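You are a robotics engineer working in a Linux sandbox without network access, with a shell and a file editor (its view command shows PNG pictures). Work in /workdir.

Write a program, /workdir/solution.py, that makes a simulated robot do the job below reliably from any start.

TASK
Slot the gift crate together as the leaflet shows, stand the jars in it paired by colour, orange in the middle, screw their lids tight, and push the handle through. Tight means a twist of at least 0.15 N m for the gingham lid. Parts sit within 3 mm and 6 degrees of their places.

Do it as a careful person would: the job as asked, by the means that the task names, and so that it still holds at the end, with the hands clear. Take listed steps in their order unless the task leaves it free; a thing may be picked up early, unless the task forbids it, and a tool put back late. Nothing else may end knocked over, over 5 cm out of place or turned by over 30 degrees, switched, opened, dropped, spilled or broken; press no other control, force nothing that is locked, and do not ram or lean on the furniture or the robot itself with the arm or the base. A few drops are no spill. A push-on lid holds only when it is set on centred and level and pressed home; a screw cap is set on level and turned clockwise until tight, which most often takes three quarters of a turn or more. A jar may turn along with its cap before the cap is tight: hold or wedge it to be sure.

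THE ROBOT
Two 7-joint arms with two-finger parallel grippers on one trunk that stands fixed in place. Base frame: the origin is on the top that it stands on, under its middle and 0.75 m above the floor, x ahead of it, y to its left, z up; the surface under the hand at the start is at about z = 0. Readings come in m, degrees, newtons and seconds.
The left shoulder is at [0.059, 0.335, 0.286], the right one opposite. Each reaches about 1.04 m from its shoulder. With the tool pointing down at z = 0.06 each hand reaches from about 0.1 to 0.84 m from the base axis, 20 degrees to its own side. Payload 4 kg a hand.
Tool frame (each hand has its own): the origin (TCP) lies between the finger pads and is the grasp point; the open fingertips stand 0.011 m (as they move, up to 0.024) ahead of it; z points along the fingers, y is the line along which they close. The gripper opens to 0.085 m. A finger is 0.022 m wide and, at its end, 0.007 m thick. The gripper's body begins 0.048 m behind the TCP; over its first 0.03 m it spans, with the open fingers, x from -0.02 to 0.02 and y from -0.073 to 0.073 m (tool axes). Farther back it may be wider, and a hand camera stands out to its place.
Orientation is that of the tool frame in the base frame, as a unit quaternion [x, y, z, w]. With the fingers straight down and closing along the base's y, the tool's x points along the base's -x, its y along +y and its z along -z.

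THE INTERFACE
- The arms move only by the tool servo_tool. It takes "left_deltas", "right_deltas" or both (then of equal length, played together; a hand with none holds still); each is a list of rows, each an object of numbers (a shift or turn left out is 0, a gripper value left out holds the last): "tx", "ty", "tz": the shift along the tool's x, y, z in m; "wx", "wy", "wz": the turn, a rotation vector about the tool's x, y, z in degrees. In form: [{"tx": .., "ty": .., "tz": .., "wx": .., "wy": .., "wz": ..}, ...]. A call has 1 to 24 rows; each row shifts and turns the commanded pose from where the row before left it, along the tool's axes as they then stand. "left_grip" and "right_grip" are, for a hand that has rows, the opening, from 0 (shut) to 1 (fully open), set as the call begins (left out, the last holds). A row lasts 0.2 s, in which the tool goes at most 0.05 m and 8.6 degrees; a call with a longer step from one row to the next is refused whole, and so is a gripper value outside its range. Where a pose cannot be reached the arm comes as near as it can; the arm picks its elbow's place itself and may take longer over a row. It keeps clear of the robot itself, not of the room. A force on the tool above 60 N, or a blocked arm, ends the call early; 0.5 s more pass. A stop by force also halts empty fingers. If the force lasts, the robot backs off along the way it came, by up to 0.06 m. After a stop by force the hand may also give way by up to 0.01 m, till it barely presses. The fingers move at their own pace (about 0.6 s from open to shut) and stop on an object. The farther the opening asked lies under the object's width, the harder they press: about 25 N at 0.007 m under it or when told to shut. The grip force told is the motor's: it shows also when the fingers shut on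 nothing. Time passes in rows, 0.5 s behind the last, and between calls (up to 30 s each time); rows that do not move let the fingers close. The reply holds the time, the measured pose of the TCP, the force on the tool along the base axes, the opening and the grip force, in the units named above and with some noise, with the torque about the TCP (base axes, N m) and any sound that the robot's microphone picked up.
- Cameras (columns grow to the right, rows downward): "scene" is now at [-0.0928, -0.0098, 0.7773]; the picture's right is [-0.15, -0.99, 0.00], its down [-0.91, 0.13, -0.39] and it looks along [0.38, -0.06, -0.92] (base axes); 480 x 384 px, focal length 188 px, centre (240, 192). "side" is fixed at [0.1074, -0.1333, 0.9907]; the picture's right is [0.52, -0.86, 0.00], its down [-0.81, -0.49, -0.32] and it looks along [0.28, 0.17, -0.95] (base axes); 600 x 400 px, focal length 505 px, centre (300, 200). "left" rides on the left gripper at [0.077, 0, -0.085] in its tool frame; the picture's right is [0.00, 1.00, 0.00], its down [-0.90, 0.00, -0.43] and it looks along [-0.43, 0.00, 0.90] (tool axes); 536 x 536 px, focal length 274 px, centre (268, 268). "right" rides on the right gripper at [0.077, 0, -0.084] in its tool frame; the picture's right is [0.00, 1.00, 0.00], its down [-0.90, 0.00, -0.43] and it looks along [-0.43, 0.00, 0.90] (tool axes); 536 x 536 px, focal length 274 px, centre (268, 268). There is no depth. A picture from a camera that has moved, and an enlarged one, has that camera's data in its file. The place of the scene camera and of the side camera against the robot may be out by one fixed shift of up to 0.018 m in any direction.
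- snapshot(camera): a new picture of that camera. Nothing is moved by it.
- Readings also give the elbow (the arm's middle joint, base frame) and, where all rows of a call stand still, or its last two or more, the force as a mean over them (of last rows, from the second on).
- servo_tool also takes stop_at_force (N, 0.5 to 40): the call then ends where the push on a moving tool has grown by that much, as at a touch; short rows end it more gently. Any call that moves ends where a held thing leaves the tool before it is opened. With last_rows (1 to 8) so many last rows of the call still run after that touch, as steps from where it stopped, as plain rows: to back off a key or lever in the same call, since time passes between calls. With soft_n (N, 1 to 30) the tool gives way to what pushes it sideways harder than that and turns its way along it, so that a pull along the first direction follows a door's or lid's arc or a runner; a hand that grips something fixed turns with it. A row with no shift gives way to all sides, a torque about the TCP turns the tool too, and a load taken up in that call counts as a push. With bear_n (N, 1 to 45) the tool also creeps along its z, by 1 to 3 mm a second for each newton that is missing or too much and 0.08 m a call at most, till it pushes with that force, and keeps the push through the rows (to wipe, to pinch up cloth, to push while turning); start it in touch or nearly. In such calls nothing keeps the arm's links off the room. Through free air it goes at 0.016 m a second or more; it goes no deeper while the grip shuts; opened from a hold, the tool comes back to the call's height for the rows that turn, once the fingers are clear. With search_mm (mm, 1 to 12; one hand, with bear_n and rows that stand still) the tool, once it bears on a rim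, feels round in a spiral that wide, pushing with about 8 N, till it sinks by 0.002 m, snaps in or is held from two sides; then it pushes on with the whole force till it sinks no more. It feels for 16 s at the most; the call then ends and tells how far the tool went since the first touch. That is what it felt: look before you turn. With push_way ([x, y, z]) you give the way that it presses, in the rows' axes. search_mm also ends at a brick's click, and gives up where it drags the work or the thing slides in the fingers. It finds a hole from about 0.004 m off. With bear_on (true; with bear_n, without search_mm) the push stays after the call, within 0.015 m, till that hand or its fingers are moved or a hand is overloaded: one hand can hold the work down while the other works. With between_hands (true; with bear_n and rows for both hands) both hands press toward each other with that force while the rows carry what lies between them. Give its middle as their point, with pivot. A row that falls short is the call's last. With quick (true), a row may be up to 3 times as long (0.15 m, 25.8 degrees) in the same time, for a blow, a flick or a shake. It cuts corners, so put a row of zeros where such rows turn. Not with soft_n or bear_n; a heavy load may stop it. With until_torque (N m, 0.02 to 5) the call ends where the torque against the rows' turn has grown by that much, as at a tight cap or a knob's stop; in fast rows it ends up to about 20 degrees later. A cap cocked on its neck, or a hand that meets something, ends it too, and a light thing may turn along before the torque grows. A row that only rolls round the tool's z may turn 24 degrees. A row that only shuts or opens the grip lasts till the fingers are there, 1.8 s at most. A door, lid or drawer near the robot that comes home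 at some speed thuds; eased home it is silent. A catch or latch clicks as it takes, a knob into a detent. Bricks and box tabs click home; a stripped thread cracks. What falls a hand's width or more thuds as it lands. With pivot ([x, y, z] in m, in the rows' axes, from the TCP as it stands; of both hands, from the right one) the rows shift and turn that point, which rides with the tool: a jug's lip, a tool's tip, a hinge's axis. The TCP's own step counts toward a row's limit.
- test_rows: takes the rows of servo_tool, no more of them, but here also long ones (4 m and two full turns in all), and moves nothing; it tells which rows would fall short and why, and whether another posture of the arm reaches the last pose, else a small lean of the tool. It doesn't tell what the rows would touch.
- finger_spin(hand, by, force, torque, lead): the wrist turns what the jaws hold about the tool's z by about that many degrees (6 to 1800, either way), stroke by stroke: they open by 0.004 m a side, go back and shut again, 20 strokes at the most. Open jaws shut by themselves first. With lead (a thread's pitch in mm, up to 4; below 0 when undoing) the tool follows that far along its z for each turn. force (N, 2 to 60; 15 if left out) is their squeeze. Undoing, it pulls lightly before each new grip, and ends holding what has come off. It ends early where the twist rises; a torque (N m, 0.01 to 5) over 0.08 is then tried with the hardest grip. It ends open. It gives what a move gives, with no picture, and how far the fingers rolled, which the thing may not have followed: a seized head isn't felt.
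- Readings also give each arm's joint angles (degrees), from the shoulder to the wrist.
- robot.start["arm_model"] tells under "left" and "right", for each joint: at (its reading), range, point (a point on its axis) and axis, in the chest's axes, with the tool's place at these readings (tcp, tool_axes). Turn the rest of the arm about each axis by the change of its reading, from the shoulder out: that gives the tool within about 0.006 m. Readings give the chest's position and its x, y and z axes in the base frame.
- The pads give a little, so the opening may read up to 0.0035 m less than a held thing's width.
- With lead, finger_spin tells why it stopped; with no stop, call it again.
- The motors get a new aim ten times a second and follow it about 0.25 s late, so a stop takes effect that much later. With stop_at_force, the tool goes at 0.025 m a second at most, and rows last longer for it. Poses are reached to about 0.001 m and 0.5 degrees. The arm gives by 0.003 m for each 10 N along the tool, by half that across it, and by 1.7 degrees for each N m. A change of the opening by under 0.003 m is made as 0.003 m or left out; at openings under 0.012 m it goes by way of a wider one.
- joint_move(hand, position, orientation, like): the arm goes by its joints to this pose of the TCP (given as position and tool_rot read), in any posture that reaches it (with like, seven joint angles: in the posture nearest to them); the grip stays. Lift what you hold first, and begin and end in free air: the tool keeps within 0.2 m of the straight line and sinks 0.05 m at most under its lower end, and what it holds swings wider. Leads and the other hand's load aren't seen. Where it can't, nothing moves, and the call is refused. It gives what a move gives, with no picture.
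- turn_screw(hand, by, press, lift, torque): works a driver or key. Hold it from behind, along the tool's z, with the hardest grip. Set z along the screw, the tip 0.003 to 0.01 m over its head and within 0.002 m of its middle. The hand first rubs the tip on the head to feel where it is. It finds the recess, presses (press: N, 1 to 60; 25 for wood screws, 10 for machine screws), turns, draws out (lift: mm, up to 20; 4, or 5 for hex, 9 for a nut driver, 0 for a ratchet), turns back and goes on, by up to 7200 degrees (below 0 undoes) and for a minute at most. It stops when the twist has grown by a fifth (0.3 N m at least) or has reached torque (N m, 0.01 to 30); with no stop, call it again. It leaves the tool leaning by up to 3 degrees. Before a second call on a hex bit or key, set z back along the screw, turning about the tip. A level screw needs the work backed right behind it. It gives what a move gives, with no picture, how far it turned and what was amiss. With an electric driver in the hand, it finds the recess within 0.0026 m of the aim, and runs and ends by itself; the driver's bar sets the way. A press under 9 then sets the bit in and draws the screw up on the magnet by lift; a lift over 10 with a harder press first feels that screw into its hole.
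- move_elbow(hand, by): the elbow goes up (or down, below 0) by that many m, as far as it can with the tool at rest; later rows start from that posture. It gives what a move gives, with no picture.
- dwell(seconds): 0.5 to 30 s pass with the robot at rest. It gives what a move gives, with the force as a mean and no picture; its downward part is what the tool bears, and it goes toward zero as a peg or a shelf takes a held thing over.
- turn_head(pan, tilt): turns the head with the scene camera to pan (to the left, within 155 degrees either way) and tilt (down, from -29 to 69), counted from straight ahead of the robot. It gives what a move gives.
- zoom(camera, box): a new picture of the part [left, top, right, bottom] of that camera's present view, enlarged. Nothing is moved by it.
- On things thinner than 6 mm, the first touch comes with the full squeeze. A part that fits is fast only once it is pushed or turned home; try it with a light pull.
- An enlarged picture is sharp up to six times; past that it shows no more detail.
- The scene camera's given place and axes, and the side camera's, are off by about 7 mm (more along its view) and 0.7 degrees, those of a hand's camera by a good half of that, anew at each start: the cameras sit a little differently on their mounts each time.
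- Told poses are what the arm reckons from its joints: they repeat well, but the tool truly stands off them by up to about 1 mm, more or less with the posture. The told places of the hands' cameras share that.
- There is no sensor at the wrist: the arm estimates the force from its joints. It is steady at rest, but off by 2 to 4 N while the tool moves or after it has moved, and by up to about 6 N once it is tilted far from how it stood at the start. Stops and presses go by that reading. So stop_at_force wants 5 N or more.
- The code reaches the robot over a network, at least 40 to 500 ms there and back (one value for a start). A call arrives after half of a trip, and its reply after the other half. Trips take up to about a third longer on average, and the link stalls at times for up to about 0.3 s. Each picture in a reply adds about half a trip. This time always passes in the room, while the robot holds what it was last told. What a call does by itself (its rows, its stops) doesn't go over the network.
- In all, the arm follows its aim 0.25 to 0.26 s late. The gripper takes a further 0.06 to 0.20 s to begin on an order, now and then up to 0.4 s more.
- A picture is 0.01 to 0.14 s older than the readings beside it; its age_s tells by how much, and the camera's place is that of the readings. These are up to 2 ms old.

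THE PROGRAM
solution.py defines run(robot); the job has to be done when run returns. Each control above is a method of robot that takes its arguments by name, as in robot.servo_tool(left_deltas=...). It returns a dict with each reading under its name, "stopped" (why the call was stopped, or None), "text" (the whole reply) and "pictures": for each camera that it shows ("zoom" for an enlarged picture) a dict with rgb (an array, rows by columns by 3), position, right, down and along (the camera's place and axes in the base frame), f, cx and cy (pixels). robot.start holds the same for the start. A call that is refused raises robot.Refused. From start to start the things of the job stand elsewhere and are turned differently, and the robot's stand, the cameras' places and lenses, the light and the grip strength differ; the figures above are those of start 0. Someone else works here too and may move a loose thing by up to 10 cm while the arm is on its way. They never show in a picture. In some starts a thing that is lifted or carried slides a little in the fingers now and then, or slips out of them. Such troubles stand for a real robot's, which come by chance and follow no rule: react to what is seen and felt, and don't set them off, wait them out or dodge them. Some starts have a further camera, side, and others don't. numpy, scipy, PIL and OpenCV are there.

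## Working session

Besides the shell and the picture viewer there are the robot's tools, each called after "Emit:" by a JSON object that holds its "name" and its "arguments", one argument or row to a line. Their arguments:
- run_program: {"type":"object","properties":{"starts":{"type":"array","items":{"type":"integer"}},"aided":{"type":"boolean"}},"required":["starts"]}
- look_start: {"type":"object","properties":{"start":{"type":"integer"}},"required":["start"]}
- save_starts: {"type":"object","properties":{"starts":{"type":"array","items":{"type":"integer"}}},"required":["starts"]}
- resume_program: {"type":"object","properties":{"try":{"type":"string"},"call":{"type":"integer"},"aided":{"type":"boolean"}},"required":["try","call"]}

Start 0 reads:
time_s: 0.0
left_position: [0.4304, 0.1612, 0.2787]
left_tool_rot: [0.0, 1.0, 0.0, 0.0]
left_force: [0.0, 0.0, 0.0]
left_torque: [0.0, 0.0, 0.0]
left_opening: 0.0851
left_gripper_force: 0.0
left_joint angles: [-9.9, 21.6, -47.8, 92.9, 16.6, 72.9, 139.2]
left_elbow: [0.2069, 0.3631, 0.6791]
right_position: [0.4749, -0.2646, 0.3263]
right_tool_rot: [0.0, 1.0, 0.0, 0.0]
right_force: [0.0, 0.0, 0.0]
right_torque: [0.0, 0.0, 0.0]
right_opening: 0.0851
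right_gripper_force: 0.0
right_joint angles: [-35.9, 33.6, -77.6, 83.5, 32.8, 88.6, 139.8]
right_elbow: [0.2379, -0.4721, 0.6401]
chest position: [0.0001, 0.0, 0.2859]
chest axes: [[1.0, -0.0002, 0.0], [0.0002, 1.0, 0.0], [0.0, 0.0, 1.0]]
head pan, tilt: [-8.4, 67.3]
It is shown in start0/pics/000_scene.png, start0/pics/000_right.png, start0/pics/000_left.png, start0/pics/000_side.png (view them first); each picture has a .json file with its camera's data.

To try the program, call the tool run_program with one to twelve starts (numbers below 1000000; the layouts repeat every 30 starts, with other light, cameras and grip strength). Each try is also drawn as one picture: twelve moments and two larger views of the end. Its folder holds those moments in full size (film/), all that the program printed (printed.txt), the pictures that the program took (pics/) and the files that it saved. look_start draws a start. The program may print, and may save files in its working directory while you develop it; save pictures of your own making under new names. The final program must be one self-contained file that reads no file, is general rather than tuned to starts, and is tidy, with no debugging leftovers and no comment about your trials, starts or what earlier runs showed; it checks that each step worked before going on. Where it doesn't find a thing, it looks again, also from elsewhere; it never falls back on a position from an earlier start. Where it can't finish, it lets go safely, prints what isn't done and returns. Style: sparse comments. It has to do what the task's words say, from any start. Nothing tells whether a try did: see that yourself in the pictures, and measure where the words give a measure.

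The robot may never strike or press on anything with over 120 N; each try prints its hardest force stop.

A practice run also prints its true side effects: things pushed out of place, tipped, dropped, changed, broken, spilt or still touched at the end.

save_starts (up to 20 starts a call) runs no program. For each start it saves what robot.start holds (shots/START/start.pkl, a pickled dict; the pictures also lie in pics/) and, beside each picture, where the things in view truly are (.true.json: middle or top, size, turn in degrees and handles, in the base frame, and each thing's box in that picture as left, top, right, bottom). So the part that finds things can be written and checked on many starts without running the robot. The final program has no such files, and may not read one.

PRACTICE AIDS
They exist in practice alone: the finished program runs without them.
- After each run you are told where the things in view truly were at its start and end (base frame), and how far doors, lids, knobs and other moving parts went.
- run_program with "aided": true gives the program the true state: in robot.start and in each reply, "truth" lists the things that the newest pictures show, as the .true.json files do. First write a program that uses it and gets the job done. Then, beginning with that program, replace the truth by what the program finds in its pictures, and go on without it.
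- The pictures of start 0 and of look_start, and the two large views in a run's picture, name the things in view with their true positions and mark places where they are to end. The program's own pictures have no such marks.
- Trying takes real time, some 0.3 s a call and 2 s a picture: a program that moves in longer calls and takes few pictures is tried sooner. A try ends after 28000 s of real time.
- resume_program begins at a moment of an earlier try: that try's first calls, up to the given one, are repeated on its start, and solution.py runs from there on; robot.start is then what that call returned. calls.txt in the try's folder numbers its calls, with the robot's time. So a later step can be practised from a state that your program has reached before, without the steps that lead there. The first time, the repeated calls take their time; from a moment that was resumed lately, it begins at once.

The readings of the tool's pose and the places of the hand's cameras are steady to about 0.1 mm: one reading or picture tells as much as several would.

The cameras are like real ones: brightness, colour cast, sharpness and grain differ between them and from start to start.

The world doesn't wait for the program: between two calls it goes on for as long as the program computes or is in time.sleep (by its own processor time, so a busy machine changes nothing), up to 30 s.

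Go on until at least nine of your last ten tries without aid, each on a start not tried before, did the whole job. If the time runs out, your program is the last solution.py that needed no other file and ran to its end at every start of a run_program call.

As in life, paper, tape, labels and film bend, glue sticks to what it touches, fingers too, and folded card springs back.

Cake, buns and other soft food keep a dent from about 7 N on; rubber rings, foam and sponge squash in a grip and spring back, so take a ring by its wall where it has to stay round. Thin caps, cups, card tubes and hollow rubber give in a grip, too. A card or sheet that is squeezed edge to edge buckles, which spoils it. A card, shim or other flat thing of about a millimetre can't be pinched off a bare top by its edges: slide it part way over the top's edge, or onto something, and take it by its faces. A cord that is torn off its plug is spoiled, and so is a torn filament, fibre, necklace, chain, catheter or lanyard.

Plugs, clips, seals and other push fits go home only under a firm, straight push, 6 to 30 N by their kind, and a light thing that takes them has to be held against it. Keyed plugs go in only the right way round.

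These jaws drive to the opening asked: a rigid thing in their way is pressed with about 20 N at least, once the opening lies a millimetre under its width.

```bash
cd /workdir && ls -laR . | head -50 && cat start0/pics/*.json
```

```text
.:
total 16
drwxr-xr-x  4 agent agent 4096 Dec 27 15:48 .
drwxr-xr-x 22 root  root  4096 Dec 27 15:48 ..
drwxr-xr-x  2 agent agent 4096 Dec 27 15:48 pics
drwxr-xr-x  3 agent agent 4096 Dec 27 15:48 start0

./pics:
total 8
drwxr-xr-x 2 agent agent 4096 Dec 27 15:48 .
drwxr-xr-x 4 agent agent 4096 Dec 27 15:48 ..

./start0:
total 12
drwxr-xr-x 3 agent agent 4096 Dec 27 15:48 .
drwxr-xr-x 4 agent agent 4096 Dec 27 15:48 ..
drwxr-xr-x 2 agent agent 4096 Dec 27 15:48 pics

./start0/pics:
total 1568
drwxr-xr-x 2 agent agent   4096 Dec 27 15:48 .
drwxr-xr-x 3 agent agent   4096 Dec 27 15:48 ..
-rw-r--r-- 1 agent agent    195 Jan  1  1970 000_left.json
-rw-r--r-- 1 agent agent 457747 Jan  1  1970 000_left.png
-rw-r--r-- 1 agent agent    195 Jan  1  1970 000_right.json
-rw-r--r-- 1 agent agent 391251 Jan  1  1970 000_right.png
-rw-r--r-- 1 agent agent    201 Jan  1  1970 000_scene.json
-rw-r--r-- 1 agent agent 321550 Jan  1  1970 000_scene.png
-rw-r--r-- 1 agent agent    197 Jan  1  1970 000_side.json
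-rw-r--r-- 1 agent agent 402364 Jan  1  1970 000_side.png
{"position": [0.3539, 0.1618, 0.363], "right": [0.0014, 1.0, 0.0001], "down": [0.9033, -0.0013, 0.4289], "along": [0.4289, -0.0006, -0.9033], "f": 274.2, "cx": 268.0, "cy": 268.0, "age_s": 0.036}{"position": [0.3984, -0.2641, 0.4111], "right": [0.0009, 1.0, 0.0006], "down": [0.9031, -0.001, 0.4294], "along": [0.4294, 0.0002, -0.9031], "f": 274.2, "cx": 268.0, "cy": 268.0, "age_s": 0.028}{"position": [-0.0928, -0.0098, 0.7773], "right": [-0.1457, -0.9893, 0.0], "down": [-0.9127, 0.1344, -0.3859], "along": [0.3818, -0.0562, -0.9225], "f": 188.2, "cx": 240.0, "cy": 192.0, "age_s": 0.023}{"position": [0.1074, -0.1333, 0.9907], "right": [0.5153, -0.857, 0.0], "down": [-0.811, -0.4877, -0.3232], "along": [0.2769, 0.1665, -0.9463], "f": 505.2, "cx": 300.0, "cy": 200.0, "age_s": 0.025}
```

View /workdir/start0/pics/000_scene.png

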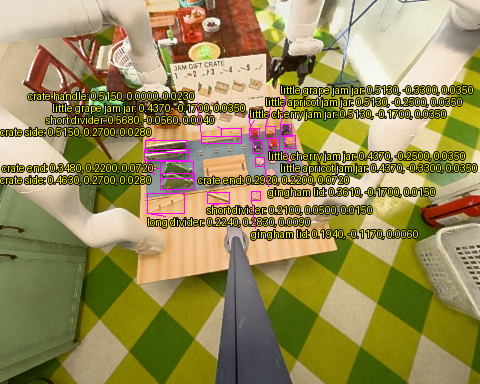

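View /workdir/start0/pics/000_right.png

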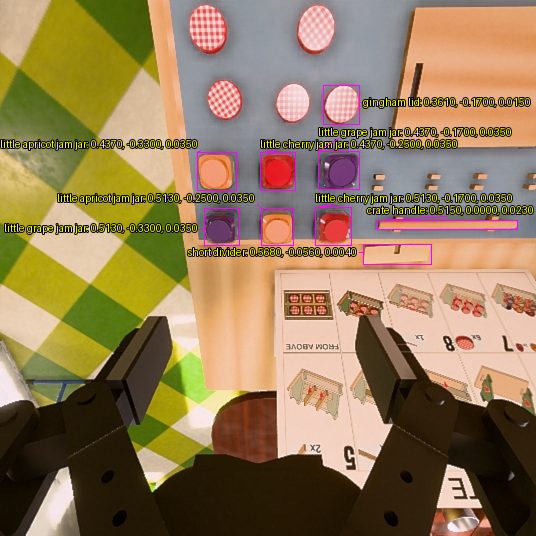

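View /workdir/start0/pics/000_left.png

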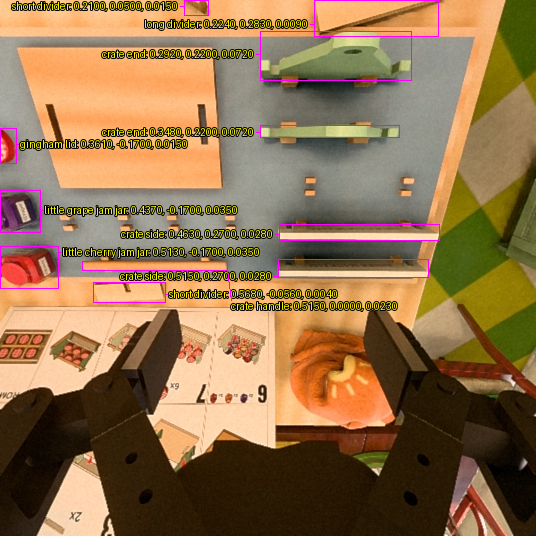

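View /workdir/start0/pics/000_side.png

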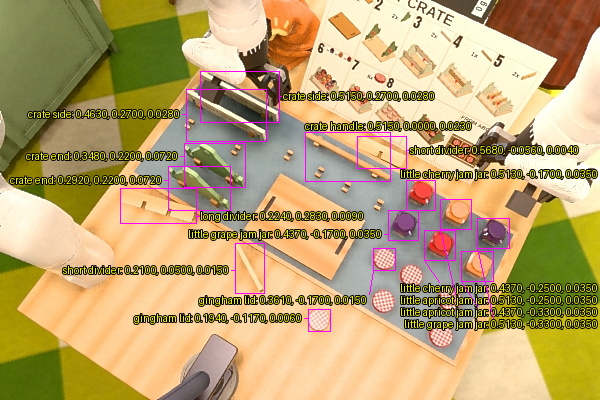

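Emit:
{"name": "save_starts", "arguments": {
  "starts": [0,1,2,3,4,5,6,7,8,9,10,11,12,13,14,15,16,17,18,19]
}}

```text
shots/0: start.pkl, pics/000_scene.true.json, pics/000_right.true.json, pics/000_left.true.json, pics/000_side.true.json
shots/1: start.pkl, pics/000_scene.true.json, pics/000_right.true.json, pics/000_left.true.json, pics/000_side.true.json
shots/2: start.pkl, pics/000_scene.true.json, pics/000_right.true.json, pics/000_left.true.json, pics/000_side.true.json
shots/3: start.pkl, pics/000_scene.true.json, pics/000_right.true.json, pics/000_left.true.json, pics/000_side.true.json
shots/4: start.pkl, pics/000_scene.true.json, pics/000_right.true.json, pics/000_left.true.json, pics/000_side.true.json
shots/5: start.pkl, pics/000_scene.true.json, pics/000_right.true.json, pics/000_left.true.json, pics/000_side.true.json
shots/6: start.pkl, pics/000_scene.true.json, pics/000_right.true.json, pics/000_left.true.json, pics/000_side.true.json
shots/7: start.pkl, pics/000_scene.true.json, pics/000_right.true.json, pics/000_left.true.json, pics/000_side.true.json
shots/8: start.pkl, pics/000_scene.true.json, pics/000_right.true.json, pics/000_left.true.json, pics/000_side.true.json
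shots/9: start.pkl, pics/000_scene.true.json, pics/000_right.true.json, pics/000_left.true.json, pics/000_side.true.json
shots/10: start.pkl, pics/000_scene.true.json, pics/000_right.true.json, pics/000_left.true.json, pics/000_side.true.json
shots/11: start.pkl, pics/000_scene.true.json, pics/000_right.true.json, pics/000_left.true.json, pics/000_side.true.json
shots/12: start.pkl, pics/000_scene.true.json, pics/000_right.true.json, pics/000_left.true.json, pics/000_side.true.json
shots/13: start.pkl, pics/000_scene.true.json, pics/000_right.true.json, pics/000_left.true.json, pics/000_side.true.json
shots/14: start.pkl, pics/000_scene.true.json, pics/000_right.true.json, pics/000_left.true.json, pics/000_side.true.json
shots/15: start.pkl, pics/000_scene.true.json, pics/000_right.true.json, pics/000_left.true.json, pics/000_side.true.json
shots/16: start.pkl, pics/000_scene.true.json, pics/000_right.true.json, pics/000_left.true.json, pics/000_side.true.json
shots/17: start.pkl, pics/000_scene.true.json, pics/000_right.true.json, pics/000_left.true.json, pics/000_side.true.json
shots/18: start.pkl, pics/000_scene.true.json, pics/000_right.true.json, pics/000_left.true.json, pics/000_side.true.json
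shots/19: start.pkl, pics/000_scene.true.json, pics/000_right.true.json, pics/000_left.true.json, pics/000_side.true.json
```

```bash
cd /workdir && nproc && free -g && python3 -V && python3 -c "import cv2, scipy, numpy; print(cv2.__version__, scipy.__version__, numpy.__version__)"; pip list 2>/dev/null | head -50
```

```text
2
               total        used        free      shared  buff/cache   available
Mem:               3           0           3           0           0           3
Swap:              0           0           0
Python 3.13.15
4.12.0 1.16.1 2.3.5
```

```bash
cd /workdir && ls shots/0 shots/0/pics && cat shots/0/pics/000_scene.true.json && echo && python3 -c "
import pickle
d=pickle.load(open('shots/0/start.pkl','rb'))
for k,v in d.items():
    if k!='pictures': print(k, repr(v)[:3000])
    else: print({c:list(p.keys()) for c,p in v.items()})
"
```

```text
shots/0:
pics
start.pkl

shots/0/pics:
000_left.json
000_left.png
000_left.true.json
000_right.json
000_right.png
000_right.true.json
000_scene.json
000_scene.png
000_scene.true.json
000_side.json
000_side.png
000_side.true.json
{"time_s": 0.0, "things": [{"name": "crate end", "centre": [0.348, 0.22, 0.072], "size": [0.14, 0.008, 0.126], "yaw": -90.0, "tilt": 0, "foot_top_z": [0.009, 0.135], "box": [160, 161, 193, 178]}, {"name": "crate side", "centre": [0.515, 0.27, 0.028], "size": [0.196, 0.008, 0.038], "yaw": -90.0, "tilt": 0, "foot_top_z": [0.009, 0.047], "box": [145, 140, 187, 152]}, {"name": "short divider", "centre": [0.21, 0.05, 0.015], "size": [0.102, 0.008, 0.03], "yaw": -120.0, "tilt": 0, "foot_top_z": [0.0, 0.03], "box": [207, 192, 229, 203]}, {"name": "crate end", "centre": [0.292, 0.22, 0.072], "size": [0.14, 0.008, 0.126], "yaw": -90.0, "tilt": 0, "foot_top_z": [0.009, 0.135], "box":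 [160, 173, 194, 189]}, {"name": "crate side", "centre": [0.463, 0.27, 0.028], "size": [0.196, 0.008, 0.038], "yaw": -90.0, "tilt": 0, "foot_top_z": [0.009, 0.047], "box": [144, 149, 188, 160]}, {"name": "short divider", "centre": [0.568, -0.056, 0.004], "size": [0.102, 0.008, 0.03], "yaw": -87.0, "tilt": 90, "foot_top_z": [0.0, 0.008], "box": [221, 128, 241, 136]}, {"name": "long divider", "centre": [0.224, 0.283, 0.009], "size": [0.158, 0.008, 0.03], "yaw": -76.0, "tilt": 99, "foot_top_z": [0.0, 0.018], "box": [147, 193, 184, 213]}, {"name": "little cherry jam jar", "centre": [0.513, -0.17, 0.035], "size": [0.044, 0.044, 0.052], "yaw": -90.0, "tilt": 0, "foot_top_z": [0.009, 0.061], "box": [249, 128, 259, 140]}, {"name": "little cherry jam jar", "centre": [0.437, -0.25, 0.035], "size": [0.044, 0.044, 0.052], "yaw": -90.0, "tilt": 0, "foot_top_z": [0.009, 0.061], "box": [268, 138, 279, 150]}, {"name": "little apricot jam jar", "centre": [0.513, -0.25, 0.035], "size": [0.044, 0.044, 0.052], "yaw": -90.0, "tilt": 0, "foot_top_z": [0.009, 0.061], "box": [265, 126, 275, 138]}, {"name": "little apricot jam jar", "centre": [0.437, -0.33, 0.035], "size": [0.044, 0.044, 0.052], "yaw": -90.0, "tilt": 0, "foot_top_z": [0.009, 0.061], "box": [284, 135, 295, 148]}, {"name": "little grape jam jar", "centre": [0.513, -0.33, 0.035], "size": [0.044, 0.044, 0.052], "yaw": -90.0, "tilt": 0, "foot_top_z": [0.009, 0.061], "box": [280, 124, 291, 136]}, {"name": "little grape jam jar", "centre": [0.437, -0.17, 0.035], "size": [0.044, 0.044, 0.052], "yaw": -90.0, "tilt": 0, "foot_top_z": [0.009, 0.061], "box": [252, 140, 262, 153]}, {"name": "crate handle", "centre": [0.515, 0.0, 0.023], "size": [0.012, 0.012, 0.2], "yaw": 0.0, "tilt": 90, "foot_top_z": [0.017, 0.029], "box": [201, 136, 241,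 143]}, {"name": "gingham lid", "centre": [0.361, -0.17, 0.015], "size": [0.042, 0.042, 0.011], "yaw": -90.0, "tilt": 0, "foot_top_z": [0.009, 0.02], "box": [255, 157, 264, 166]}, {"name": "gingham lid", "centre": [0.194, -0.117, 0.006], "size": [0.042, 0.042, 0.011], "yaw": -24.0, "tilt": 0, "foot_top_z": [0.0, 0.011], "box": [251, 191, 260, 200]}]}
stopped None
text 'time_s: 0.0\nleft_position: [0.4304, 0.1612, 0.2787]\nleft_tool_rot: [0.0, 1.0, 0.0, 0.0]\nleft_force: [0.0, 0.0, 0.0]\nleft_torque: [0.0, 0.0, 0.0]\nleft_opening: 0.0851\nleft_gripper_force: 0.0\nleft_joint angles: [-9.9, 21.6, -47.8, 92.9, 16.6, 72.9, 139.2]\nleft_elbow: [0.2069, 0.3631, 0.6791]\nright_position: [0.4749, -0.2646, 0.3263]\nright_tool_rot: [0.0, 1.0, 0.0, 0.0]\nright_force: [0.0, 0.0, 0.0]\nright_torque: [0.0, 0.0, 0.0]\nright_opening: 0.0851\nright_gripper_force: 0.0\nright_joint angles: [-35.9, 33.6, -77.6, 83.5, 32.8, 88.6, 139.8]\nright_elbow: [0.2379, -0.4721, 0.6401]\nchest position: [0.0001, 0.0, 0.2859]\nchest axes: [[1.0, -0.0002, 0.0], [0.0002, 1.0, 0.0], [0.0, 0.0, 1.0]]\nhead pan, tilt: [-8.4, 67.3]'
time_s 0.0
left_position [0.4304, 0.1612, 0.2787]
left_tool_rot [0.0, 1.0, 0.0, 0.0]
left_force [0.0, 0.0, 0.0]
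left_torque [0.0, 0.0, 0.0]
left_opening 0.0851
left_gripper_force 0.0
left_joint angles [-9.9, 21.6, -47.8, 92.9, 16.6, 72.9, 139.2]
left_elbow [0.2069, 0.3631, 0.6791]
right_position [0.4749, -0.2646, 0.3263]
right_tool_rot [0.0, 1.0, 0.0, 0.0]
right_force [0.0, 0.0, 0.0]
right_torque [0.0, 0.0, 0.0]
right_opening 0.0851
right_gripper_force 0.0
right_joint angles [-35.9, 33.6, -77.6, 83.5, 32.8, 88.6, 139.8]
right_elbow [0.2379, -0.4721, 0.6401]
chest position [0.0001, 0.0, 0.2859]
chest axes [[1.0, -0.0002, 0.0], [0.0002, 1.0, 0.0], [0.0, 0.0, 1.0]]
head pan, tilt [-8.4, 67.3]
{'scene': ['position', 'right', 'down', 'along', 'f', 'cx', 'cy', 'age_s', 'rgb'], 'right': ['position', 'right', 'down', 'along', 'f', 'cx', 'cy', 'age_s', 'rgb'], 'left': ['position', 'right', 'down', 'along', 'f', 'cx', 'cy', 'age_s', 'rgb'], 'side': ['position', 'right', 'down', 'along', 'f', 'cx', 'cy', 'age_s', 'rgb']}
arm_model {'left': {'at': [-9.85, 21.59, -47.77, 92.9, 16.55, 72.88, 139.2], 'range': [[-175.0, 175.0], [-126.0, 126.0], [-175.0, 175.0], [2.0, 145.0], [-175.0, 175.0], [-117.0, 117.0], [-175.0, 175.0]], 'point': [[0.06, 0.33, -0.1283], [0.0591, 0.3353, 0.0], [0.1343, 0.3548, 0.1957], [0.207, 0.3631, 0.393], [0.3541, 0.2279, 0.3335], [0.4306, 0.1615, 0.3023], [0.4305, 0.1613, 0.1349]], 'axis': [[0.0, 0.0, -1.0], [-0.1711, 0.9853, 0.0], [0.3626, 0.063, 0.9298], [0.5634, 0.78, -0.2725], [0.7231, -0.625, -0.294], [0.6539, 0.7566, -0.0002], [0.0001, -0.0004, -1.0]], 'slides': [False, False, False, False, False, False, False], 'tcp': [0.4305, 0.1613, -0.0072], 'tool_axes': [[-1.0, 0.0005, -0.0001], [0.0005, 1.0, -0.0004], [0.0001, -0.0004, -1.0]]}, 'right': {'at': [-35.87, 33.63, -77.63, 83.48, 32.76, 88.63, 139.75], 'range': [[-175.0, 175.0], [-126.0, 126.0], [-175.0, 175.0], [2.0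, 145.0], [-175.0, 175.0], [-117.0, 117.0], [-175.0, 175.0]], 'point': [[0.06, -0.33, -0.1283], [0.0569, -0.3344, 0.0], [0.1475, -0.4078, 0.1752], [0.2386, -0.4719, 0.3538], [0.3942, -0.3331, 0.3524], [0.4749, -0.2646, 0.3499], [0.4749, -0.2644, 0.1825]], 'axis': [[0.0, 0.0, 1.0], [0.5859, 0.8104, 0.0], [-0.4488, 0.3245, -0.8326], [-0.5336, 0.6501, 0.541], [-0.7631, -0.6458, 0.0234], [-0.646, 0.7633, -0.0001], [-0.0004, -0.0002, 1.0]], 'slides': [False, False, False, False, False, False, False], 'tcp': [0.475, -0.2644, 0.0404], 'tool_axes': [[-1.0, 0.0002, -0.0004], [0.0002, 1.0, 0.0002], [0.0004, 0.0002, -1.0]]}}
```

Emit:
{"name": "save_starts", "arguments": {
  "starts": [20,21,22,23,24,25,26,27,28,29,30,31,32,33,34,35,36,37,38,39]
}}

```text
shots/20: start.pkl, pics/000_scene.true.json, pics/000_right.true.json, pics/000_left.true.json, pics/000_side.true.json
shots/21: start.pkl, pics/000_scene.true.json, pics/000_right.true.json, pics/000_left.true.json, pics/000_side.true.json
shots/22: start.pkl, pics/000_scene.true.json, pics/000_right.true.json, pics/000_left.true.json, pics/000_side.true.json
shots/23: start.pkl, pics/000_scene.true.json, pics/000_right.true.json, pics/000_left.true.json, pics/000_side.true.json
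shots/24: start.pkl, pics/000_scene.true.json, pics/000_right.true.json, pics/000_left.true.json, pics/000_side.true.json
shots/25: start.pkl, pics/000_scene.true.json, pics/000_right.true.json, pics/000_left.true.json, pics/000_side.true.json
shots/26: start.pkl, pics/000_scene.true.json, pics/000_right.true.json, pics/000_left.true.json, pics/000_side.true.json
shots/27: start.pkl, pics/000_scene.true.json, pics/000_right.true.json, pics/000_left.true.json, pics/000_side.true.json
shots/28: start.pkl, pics/000_scene.true.json, pics/000_right.true.json, pics/000_left.true.json, pics/000_side.true.json
shots/29: start.pkl, pics/000_scene.true.json, pics/000_right.true.json, pics/000_left.true.json, pics/000_side.true.json
shots/30: start.pkl, pics/000_scene.true.json, pics/000_right.true.json, pics/000_left.true.json, pics/000_side.true.json
shots/31: start.pkl, pics/000_scene.true.json, pics/000_right.true.json, pics/000_left.true.json, pics/000_side.true.json
shots/32: start.pkl, pics/000_scene.true.json, pics/000_right.true.json, pics/000_left.true.json, pics/000_side.true.json
shots/33: start.pkl, pics/000_scene.true.json, pics/000_right.true.json, pics/000_left.true.json, pics/000_side.true.json
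shots/34: start.pkl, pics/000_scene.true.json, pics/000_right.true.json, pics/000_left.true.json, pics/000_side.true.json
shots/35: start.pkl, pics/000_scene.true.json, pics/000_right.true.json, pics/000_left.true.json, pics/000_side.true.json
shots/36: start.pkl, pics/000_scene.true.json, pics/000_right.true.json, pics/000_left.true.json, pics/000_side.true.json
shots/37: start.pkl, pics/000_scene.true.json, pics/000_right.true.json, pics/000_left.true.json, pics/000_side.true.json
shots/38: start.pkl, pics/000_scene.true.json, pics/000_right.true.json, pics/000_left.true.json, pics/000_side.true.json
shots/39: start.pkl, pics/000_scene.true.json, pics/000_right.true.json, pics/000_left.true.json, pics/000_side.true.json
```

```bash
cd /workdir && mkdir -p tools v && cat > tools/mont.py <<'EOF'
import sys, numpy as np
from PIL import Image, ImageDraw
def mont(files, out, cols=4, scale=1.0, labels=None):
    ims=[Image.open(f).convert('RGB') if isinstance(f,str) else Image.fromarray(f) for f in files]
    ims=[i.resize((int(i.width*scale),int(i.height*scale)),Image.LANCZOS) for i in ims]
    w=max(i.width for i in ims); h=max(i.height for i in ims)
    rows=(len(ims)+cols-1)//cols
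    M=Image.new('RGB',(w*cols,h*rows))
    for k,i in enumerate(ims):
        M.paste(i,((k%cols)*w,(k//cols)*h))
        lab = labels[k] if labels else (files[k][-28:] if isinstance(files[k],str) else str(k))
        d=ImageDraw.Draw(M); d.rectangle([(k%cols)*w,(k//cols)*h,(k%cols)*w+6*len(lab)+4,(k//cols)*h+12],fill='black'); d.text(((k%cols)*w+2,(k//cols)*h),lab,fill='yellow')
    M.save(out)
if __name__=='__main__':
    mont(sys.argv[4:], sys.argv[1], int(sys.argv[2]), float(sys.argv[3]))
EOF
python3 - <<'EOF'
import json,glob,pickle
for s in range(40):
    seen={}
    for f in glob.glob(f'shots/{s}/pics/*.true.json'):
        for t in json.load(open(f))['things']:
            seen[(t['name'],tuple(t['centre']))]=t
    d=pickle.load(open(f'shots/{s}/start.pkl','rb'))
    print('==',s,list(d['pictures']),d['left_position'],d['right_position'],d['chest position'],d['head pan, tilt'], [round(p['f']) for p in d['pictures'].values()])
    if s<6:
      for k in sorted(seen):
        t=seen[k]; print('   ',t['name'],t['centre'],t['size'],t['yaw'],t['tilt'],t['foot_top_z'], {k:v for k,v in t.items() if k not in('name','centre','size','yaw','tilt','foot_top_z','box')})
EOF
```

```text
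== 0 ['scene', 'right', 'left', 'side'] [0.4304, 0.1612, 0.2787] [0.4749, -0.2646, 0.3263] [0.0001, 0.0, 0.2859] [-8.4, 67.3] [188, 274, 274, 505]
    crate end [0.292, 0.22, 0.072] [0.14, 0.008, 0.126] -90.0 0 [0.009, 0.135] {}
    crate end [0.348, 0.22, 0.072] [0.14, 0.008, 0.126] -90.0 0 [0.009, 0.135] {}
    crate handle [0.515, 0.0, 0.023] [0.012, 0.012, 0.2] 0.0 90 [0.017, 0.029] {}
    crate side [0.463, 0.27, 0.028] [0.196, 0.008, 0.038] -90.0 0 [0.009, 0.047] {}
    crate side [0.515, 0.27, 0.028] [0.196, 0.008, 0.038] -90.0 0 [0.009, 0.047] {}
    gingham lid [0.194, -0.117, 0.006] [0.042, 0.042, 0.011] -24.0 0 [0.0, 0.011] {}
    gingham lid [0.361, -0.17, 0.015] [0.042, 0.042, 0.011] -90.0 0 [0.009, 0.02] {}
    little apricot jam jar [0.437, -0.33, 0.035] [0.044, 0.044, 0.052] -90.0 0 [0.009, 0.061] {}
    little apricot jam jar [0.513, -0.25, 0.035] [0.044, 0.044, 0.052] -90.0 0 [0.009, 0.061] {}
    little cherry jam jar [0.437, -0.25, 0.035] [0.044, 0.044, 0.052] -90.0 0 [0.009, 0.061] {}
    little cherry jam jar [0.513, -0.17, 0.035] [0.044, 0.044, 0.052] -90.0 0 [0.009, 0.061] {}
    little grape jam jar [0.437, -0.17, 0.035] [0.044, 0.044, 0.052] -90.0 0 [0.009, 0.061] {}
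    little grape jam jar [0.513, -0.33, 0.035] [0.044, 0.044, 0.052] -90.0 0 [0.009, 0.061] {}
    long divider [0.224, 0.283, 0.009] [0.158, 0.008, 0.03] -76.0 99 [0.0, 0.018] {}
    short divider [0.21, 0.05, 0.015] [0.102, 0.008, 0.03] -120.0 0 [0.0, 0.03] {}
    short divider [0.568, -0.056, 0.004] [0.102, 0.008, 0.03] -87.0 90 [0.0, 0.008] {}
== 1 ['scene', 'right', 'left', 'side'] [0.3661, 0.0857, 0.3403] [0.4587, -0.2931, 0.3462] [-0.0001, -0.0001, 0.2858] [-5.6, 67.5] [214, 274, 274, 550]
    crate end [0.292, 0.22, 0.072] [0.14, 0.008, 0.126] -90.0 0 [0.009, 0.135] {}
    crate end [0.348, 0.22, 0.072] [0.14, 0.008, 0.126] -90.0 0 [0.009, 0.135] {}
    crate handle [0.515, 0.0, 0.023] [0.012, 0.012, 0.2] 0.0 90 [0.017, 0.029] {}
    crate side [0.463, 0.27, 0.028] [0.196, 0.008, 0.038] -90.0 0 [0.009, 0.047] {}
    crate side [0.515, 0.27, 0.028] [0.196, 0.008, 0.038] -90.0 0 [0.009, 0.047] {}
    gingham lid [0.185, -0.085, 0.006] [0.042, 0.042, 0.011] -119.0 0 [0.0, 0.011] {}
    gingham lid [0.361, -0.17, 0.015] [0.042, 0.042, 0.011] -90.0 0 [0.009, 0.02] {}
    little apricot jam jar [0.437, -0.33, 0.035] [0.044, 0.044, 0.052] -90.0 0 [0.009, 0.061] {}
    little apricot jam jar [0.513, -0.25, 0.035] [0.044, 0.044, 0.052] -90.0 0 [0.009, 0.061] {}
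    little cherry jam jar [0.437, -0.25, 0.035] [0.044, 0.044, 0.052] -90.0 0 [0.009, 0.061] {}
    little cherry jam jar [0.513, -0.17, 0.035] [0.044, 0.044, 0.052] -90.0 0 [0.009, 0.061] {}
    little grape jam jar [0.437, -0.17, 0.035] [0.044, 0.044, 0.052] -90.0 0 [0.009, 0.061] {}
    little grape jam jar [0.57, -0.338, 0.031] [0.044, 0.044, 0.052] -118.0 14 [-0.001, 0.063] {}
    long divider [0.408, 0.27, 0.024] [0.158, 0.008, 0.03] -90.0 0 [0.009, 0.039] {}
    short divider [0.455, -0.07, 0.024] [0.102, 0.008, 0.03] -90.0 0 [0.009, 0.039] {}
    short divider [0.455, 0.07, 0.024] [0.102, 0.008, 0.03] -90.0 0 [0.009, 0.039] {}
== 2 ['scene', 'right', 'left', 'side'] [0.3651, 0.09, 0.3486] [0.4178, -0.1916, 0.3361] [-0.0002, 0.0002, 0.2857] [1.5, 58.5] [246, 274, 274, 550]
    crate end [0.292, 0.22, 0.072] [0.14, 0.008, 0.126] -90.0 0 [0.009, 0.135] {}
    crate end [0.348, 0.22, 0.072] [0.14, 0.008, 0.126] -90.0 0 [0.009, 0.135] {}
    crate handle [0.515, 0.0, 0.023] [0.012, 0.012, 0.2] 0.0 90 [0.017, 0.029] {}
    crate side [0.463, 0.27, 0.028] [0.196, 0.008, 0.038] -90.0 0 [0.009, 0.047] {}
    crate side [0.515, 0.27, 0.028] [0.196, 0.008, 0.038] -90.0 0 [0.009, 0.047] {}
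    gingham lid [0.256, -0.157, 0.015] [0.042, 0.042, 0.011] 28.0 0 [0.009, 0.02] {}
    gingham lid [0.361, -0.17, 0.015] [0.042, 0.042, 0.011] -90.0 0 [0.009, 0.02] {}
    little apricot jam jar [0.437, -0.33, 0.035] [0.044, 0.044, 0.052] -90.0 0 [0.009, 0.061] {}
    little apricot jam jar [0.612, -0.32, 0.026] [0.044, 0.044, 0.052] -132.0 0 [0.0, 0.052] {}
    little cherry jam jar [0.437, -0.25, 0.035] [0.044, 0.044, 0.052] -90.0 0 [0.009, 0.061] {}
    little cherry jam jar [0.535, -0.19, 0.035] [0.044, 0.044, 0.052] 116.0 0 [0.009, 0.061] {}
    little grape jam jar [0.437, -0.17, 0.035] [0.044, 0.044, 0.052] -90.0 0 [0.009, 0.061] {}
    little grape jam jar [0.513, -0.33, 0.035] [0.044, 0.044, 0.052] -90.0 0 [0.009, 0.061] {}
    long divider [0.408, 0.27, 0.024] [0.158, 0.008, 0.03] -90.0 0 [0.009, 0.039] {}
    short divider [0.207, 0.137, 0.015] [0.102, 0.008, 0.03] 98.0 0 [0.0, 0.03] {}
    short divider [0.455, -0.07, 0.024] [0.102, 0.008, 0.03] -90.0 0 [0.009, 0.039] {}
== 3 ['scene', 'right', 'left', 'side'] [0.4365, 0.1441, 0.3497] [0.4245, -0.1768, 0.3165] [0.0, -0.0001, 0.2856] [1.7, 61.0] [206, 274, 274, 405]
    crate end [0.292, 0.22, 0.072] [0.14, 0.008, 0.126] -90.0 0 [0.009, 0.135] {}
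    crate end [0.348, 0.22, 0.072] [0.14, 0.008, 0.126] -90.0 0 [0.009, 0.135] {}
    crate handle [0.515, 0.0, 0.023] [0.012, 0.012, 0.2] 0.0 90 [0.017, 0.029] {}
    crate side [0.463, 0.27, 0.028] [0.196, 0.008, 0.038] -90.0 0 [0.009, 0.047] {}
    crate side [0.515, 0.27, 0.028] [0.196, 0.008, 0.038] -90.0 0 [0.009, 0.047] {}
    gingham lid [0.207, -0.107, 0.006] [0.042, 0.042, 0.011] 61.0 0 [0.0, 0.011] {}
    gingham lid [0.361, -0.17, 0.015] [0.042, 0.042, 0.011] -90.0 0 [0.009, 0.02] {}
    little apricot jam jar [0.437, -0.33, 0.035] [0.044, 0.044, 0.052] -90.0 0 [0.009, 0.061] {}
    little apricot jam jar [0.507, -0.259, 0.035] [0.044, 0.044, 0.052] 92.0 0 [0.009, 0.061] {}
    little cherry jam jar [0.437, -0.25, 0.035] [0.044, 0.044, 0.052] -90.0 0 [0.009, 0.061] {}
    little cherry jam jar [0.522, -0.184, 0.035] [0.044, 0.044, 0.052] 3.0 0 [0.009, 0.061] {}
    little grape jam jar [0.437, -0.17, 0.035] [0.044, 0.044, 0.052] -90.0 0 [0.009, 0.061] {}
    little grape jam jar [0.513, -0.33, 0.035] [0.044, 0.044, 0.052] -90.0 0 [0.009, 0.061] {}
    long divider [0.408, 0.27, 0.024] [0.158, 0.008, 0.03] -90.0 0 [0.009, 0.039] {}
    short divider [0.227, 0.051, 0.015] [0.102, 0.008, 0.03] -72.0 0 [0.0, 0.03] {}
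    short divider [0.455, -0.07, 0.024] [0.102, 0.008, 0.03] -90.0 0 [0.009, 0.039] {}
== 4 ['scene', 'right', 'left', 'side'] [0.3643, 0.094, 0.3507] [0.4659, -0.2807, 0.3306] [-0.0001, -0.0, 0.2858] [5.0, 61.0] [214, 274, 274, 467]
    crate end [0.292, 0.22, 0.072] [0.14, 0.008, 0.126] -90.0 0 [0.009, 0.135] {}
    crate end [0.348, 0.22, 0.072] [0.14, 0.008, 0.126] -90.0 0 [0.009, 0.135] {}
    crate handle [0.515, 0.0, 0.023] [0.012, 0.012, 0.2] 0.0 90 [0.017, 0.029] {}
    crate side [0.463, 0.27, 0.028] [0.196, 0.008, 0.038] -90.0 0 [0.009, 0.047] {}
    crate side [0.515, 0.27, 0.028] [0.196, 0.008, 0.038] -90.0 0 [0.009, 0.047] {}
    gingham lid [0.196, -0.176, 0.006] [0.042, 0.042, 0.011] 12.0 0 [0.0, 0.011] {}
    gingham lid [0.36, -0.155, 0.015] [0.042, 0.042, 0.011] -143.0 0 [0.009, 0.02] {}
    little apricot jam jar [0.437, -0.33, 0.035] [0.044, 0.044, 0.052] -90.0 0 [0.009, 0.061] {}
    little apricot jam jar [0.533, -0.238, 0.035] [0.044, 0.044, 0.052] -67.0 0 [0.009, 0.061] {}
    little cherry jam jar [0.437, -0.25, 0.035] [0.044, 0.044, 0.052] -90.0 0 [0.009, 0.061] {}
    little cherry jam jar [0.513, -0.17, 0.035] [0.044, 0.044, 0.052] -90.0 0 [0.009, 0.061] {}
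    little grape jam jar [0.437, -0.17, 0.035] [0.044, 0.044, 0.052] -90.0 0 [0.009, 0.061] {}
    little grape jam jar [0.513, -0.33, 0.035] [0.044, 0.044, 0.052] -90.0 0 [0.009, 0.061] {}
    long divider [0.408, 0.27, 0.024] [0.158, 0.008, 0.03] -90.0 0 [0.009, 0.039] {}
    short divider [0.455, -0.07, 0.024] [0.102, 0.008, 0.03] -90.0 0 [0.009, 0.039] {}
    short divider [0.455, 0.07, 0.024] [0.102, 0.008, 0.03] -90.0 0 [0.009, 0.039] {}
== 5 ['scene', 'right', 'left', 'side'] [0.438, 0.1407, 0.3041] [0.4675, -0.2773, 0.3321] [-0.0, 0.0, 0.2859] [-11.5, 61.2] [223, 274, 274, 487]
    crate end [0.292, 0.22, 0.072] [0.14, 0.008, 0.126] -90.0 0 [0.009, 0.135] {}
    crate end [0.348, 0.22, 0.072] [0.14, 0.008, 0.126] -90.0 0 [0.009, 0.135] {}
    crate handle [0.515, 0.0, 0.023] [0.012, 0.012, 0.2] 0.0 90 [0.017, 0.029] {}
    crate side [0.463, 0.27, 0.028] [0.196, 0.008, 0.038] -90.0 0 [0.009, 0.047] {}
    crate side [0.515, 0.27, 0.028] [0.196, 0.008, 0.038] -90.0 0 [0.009, 0.047] {}
    gingham lid [0.276, -0.142, 0.015] [0.042, 0.042, 0.011] -72.0 0 [0.009, 0.02] {}
    gingham lid [0.361, -0.17, 0.015] [0.042, 0.042, 0.011] -90.0 0 [0.009, 0.02] {}
    little apricot jam jar [0.437, -0.33, 0.035] [0.044, 0.044, 0.052] -90.0 0 [0.009, 0.061] {}
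    little apricot jam jar [0.513, -0.25, 0.035] [0.044, 0.044, 0.052] -90.0 0 [0.009, 0.061] {}
    little cherry jam jar [0.437, -0.25, 0.035] [0.044, 0.044, 0.052] -90.0 0 [0.009, 0.061] {}
    little cherry jam jar [0.514, -0.189, 0.035] [0.044, 0.044, 0.052] 79.0 0 [0.009, 0.061] {}
    little grape jam jar [0.437, -0.17, 0.035] [0.044, 0.044, 0.052] -90.0 0 [0.009, 0.061] {}
    little grape jam jar [0.513, -0.33, 0.035] [0.044, 0.044, 0.052] -90.0 0 [0.009, 0.061] {}
    long divider [0.408, 0.27, 0.024] [0.158, 0.008, 0.03] -90.0 0 [0.009, 0.039] {}
    short divider [0.417, 0.121, 0.024] [0.102, 0.008, 0.03] 177.0 0 [0.009, 0.039] {}
    short divider [0.455, -0.07, 0.024] [0.102, 0.008, 0.03] -90.0 0 [0.009, 0.039] {}
== 6 ['scene', 'right', 'left', 'side'] [0.4273, 0.1703, 0.2859] [0.4236, -0.179, 0.2864] [0.0001, 0.0001, 0.2857] [0.7, 60.7] [188, 274, 274, 479]
== 7 ['scene', 'right', 'left', 'side'] [0.4992, 0.2156, 0.263] [0.5214, -0.3173, 0.2634] [-0.0, -0.0, 0.2858] [-6.6, 55.3] [231, 274, 274, 488]
== 8 ['scene', 'right', 'left', 'side'] [0.4392, 0.1364, 0.2624] [0.4858, -0.2426, 0.2708] [-0.0001, -0.0001, 0.2857] [-3.6, 60.1] [189, 274, 274, 437]
== 9 ['scene', 'right', 'left', 'side'] [0.4463, 0.1094, 0.2811] [0.4956, -0.2236, 0.2951] [-0.0, -0.0002, 0.286] [2.6, 64.6] [191, 274, 274, 420]
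== 10 ['scene', 'right', 'left', 'side'] [0.4236, 0.1797, 0.2972] [0.4931, -0.2283, 0.2927] [-0.0001, 0.0, 0.2858] [10.1, 68.8] [207, 274, 274, 524]
== 11 ['scene', 'right', 'left', 'side'] [0.4239, 0.1789, 0.3477] [0.4694, -0.2729, 0.3552] [-0.0001, -0.0002, 0.2858] [3.8, 68.2] [249, 274, 274, 526]
== 12 ['scene', 'right', 'left', 'side'] [0.4424, 0.1267, 0.2573] [0.4192, -0.1906, 0.3322] [-0.0, 0.0001, 0.2857] [3.2, 62.5] [193, 274, 274, 522]
== 13 ['scene', 'right', 'left', 'side'] [0.3625, 0.1021, 0.3464] [0.4909, -0.2331, 0.2642] [0.0001, -0.0, 0.2858] [0.4, 58.4] [196, 274, 274, 550]
== 14 ['scene', 'right', 'left', 'side'] [0.443, 0.1235, 0.3286] [0.4169, -0.1941, 0.3335] [-0.0002, -0.0002, 0.2857] [-3.5, 62.9] [227, 274, 274, 550]
== 15 ['scene', 'right', 'left', 'side'] [0.4468, 0.1093, 0.3019] [0.4994, -0.2138, 0.297] [0.0001, 0.0, 0.2858] [6.3, 68.8] [188, 274, 274, 540]
== 16 ['scene', 'right', 'left', 'side'] [0.4461, 0.1087, 0.3273] [0.4673, -0.2781, 0.3056] [-0.0, 0.0001, 0.2859] [-3.1, 68.1] [190, 274, 274, 400]
== 17 ['scene', 'right', 'left', 'side'] [0.4369, 0.1435, 0.3133] [0.5057, -0.1992, 0.2812] [0.0, 0.0001, 0.2858] [5.8, 60.3] [211, 274, 274, 506]
== 18 ['scene', 'right', 'left', 'side'] [0.4365, 0.1463, 0.2828] [0.4805, -0.2548, 0.3396] [-0.0001, -0.0001, 0.2858] [0.8, 64.9] [228, 274, 274, 486]
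== 19 ['scene', 'right', 'left', 'side'] [0.3653, 0.0888, 0.334] [0.4989, -0.3029, 0.3112] [-0.0001, 0.0, 0.2859] [-4.6, 55.7] [182, 274, 274, 550]
== 20 ['scene', 'right', 'left', 'side'] [0.4401, 0.1335, 0.284] [0.4767, -0.2611, 0.2863] [-0.0001, -0.0, 0.2857] [-1.4, 65.9] [217, 274, 274, 435]
== 21 ['scene', 'right', 'left', 'side'] [0.4429, 0.1245, 0.2522] [0.4151, -0.1986, 0.2973] [-0.0, -0.0001, 0.2859] [-3.7, 62.4] [227, 274, 274, 550]
== 22 ['scene', 'right', 'left', 'side'] [0.447, 0.1069, 0.2481] [0.4751, -0.2652, 0.3415] [0.0, -0.0001, 0.2858] [-2.1, 56.9] [196, 274, 274, 550]
== 23 ['scene', 'right', 'left', 'side'] [0.4444, 0.1162, 0.3289] [0.4149, -0.198, 0.3069] [0.0001, -0.0, 0.2858] [-8.0, 63.9] [217, 274, 274, 530]
== 24 ['scene', 'right', 'left', 'side'] [0.4286, 0.1675, 0.2695] [0.4592, -0.2908, 0.3259] [0.0, -0.0001, 0.2858] [-7.8, 58.4] [218, 274, 274, 550]
== 25 ['scene', 'right', 'left', 'side'] [0.4202, 0.1869, 0.3343] [0.4604, -0.2889, 0.3531] [-0.0, 0.0001, 0.2857] [-5.2, 59.7] [226, 274, 274, 390]
== 26 ['scene', 'right', 'left', 'side'] [0.4395, 0.1339, 0.3064] [0.4769, -0.2625, 0.2965] [0.0002, 0.0, 0.2858] [-9.9, 57.5] [236, 274, 274, 550]
== 27 ['scene', 'right', 'left', 'side'] [0.4403, 0.1328, 0.2543] [0.408, -0.2137, 0.3528] [0.0, 0.0, 0.2858] [1.6, 60.2] [248, 274, 274, 537]
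== 28 ['scene', 'right', 'left', 'side'] [0.4265, 0.1726, 0.3116] [0.4634, -0.2842, 0.2505] [0.0001, -0.0, 0.2857] [9.5, 68.2] [220, 274, 274, 442]
== 29 ['scene', 'right', 'left', 'side'] [0.438, 0.1414, 0.2951] [0.4832, -0.247, 0.3336] [0.0001, 0.0, 0.2857] [-9.8, 52.1] [238, 274, 274, 431]
== 30 ['scene', 'right', 'left', 'side'] [0.4414, 0.1284, 0.3415] [0.5027, -0.3142, 0.3171] [-0.0001, 0.0, 0.2858] [8.1, 61.0] [196, 274, 274, 486]
== 31 ['scene', 'right', 'left', 'side'] [0.4292, 0.1648, 0.253] [0.4188, -0.1901, 0.307] [-0.0001, -0.0001, 0.2857] [-4.7, 58.1] [246, 274, 274, 516]
== 32 ['scene', 'right', 'left', 'side'] [0.3646, 0.0916, 0.3472] [0.4224, -0.1823, 0.3175] [0.0001, -0.0, 0.2858] [-3.9, 58.4] [191, 274, 274, 482]
== 33 ['scene', 'right', 'left', 'side'] [0.4197, 0.1877, 0.3111] [0.4932, -0.2285, 0.3022] [0.0, -0.0001, 0.2858] [2.0, 61.8] [222, 274, 274, 486]
== 34 ['scene', 'right', 'left', 'side'] [0.429, 0.1663, 0.3485] [0.5051, -0.1994, 0.2835] [0.0001, -0.0001, 0.2858] [-9.6, 64.5] [200, 274, 274, 550]
== 35 ['scene', 'right', 'left', 'side'] [0.446, 0.1115, 0.2958] [0.4744, -0.2646, 0.3156] [-0.0, -0.0, 0.2857] [-1.6, 61.0] [189, 274, 274, 391]
== 36 ['scene', 'right', 'left', 'side'] [0.4442, 0.1197, 0.2991] [0.4812, -0.2524, 0.2474] [-0.0, 0.0, 0.2859] [1.0, 64.1] [219, 274, 274, 550]
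== 37 ['scene', 'right', 'left', 'side'] [0.4227, 0.1825, 0.2664] [0.4105, -0.2066, 0.3547] [0.0001, 0.0001, 0.2857] [-1.9, 63.8] [186, 274, 274, 532]
== 38 ['scene', 'right', 'left', 'side'] [0.4312, 0.1603, 0.342] [0.496, -0.2234, 0.3063] [-0.0, 0.0002, 0.2858] [0.3, 60.7] [246, 274, 274, 482]
== 39 ['scene', 'right', 'left', 'side'] [0.4217, 0.1842, 0.2964] [0.4254, -0.1738, 0.3313] [0.0001, 0.0001, 0.2857] [-2.7, 60.6] [195, 274, 274, 488]
```

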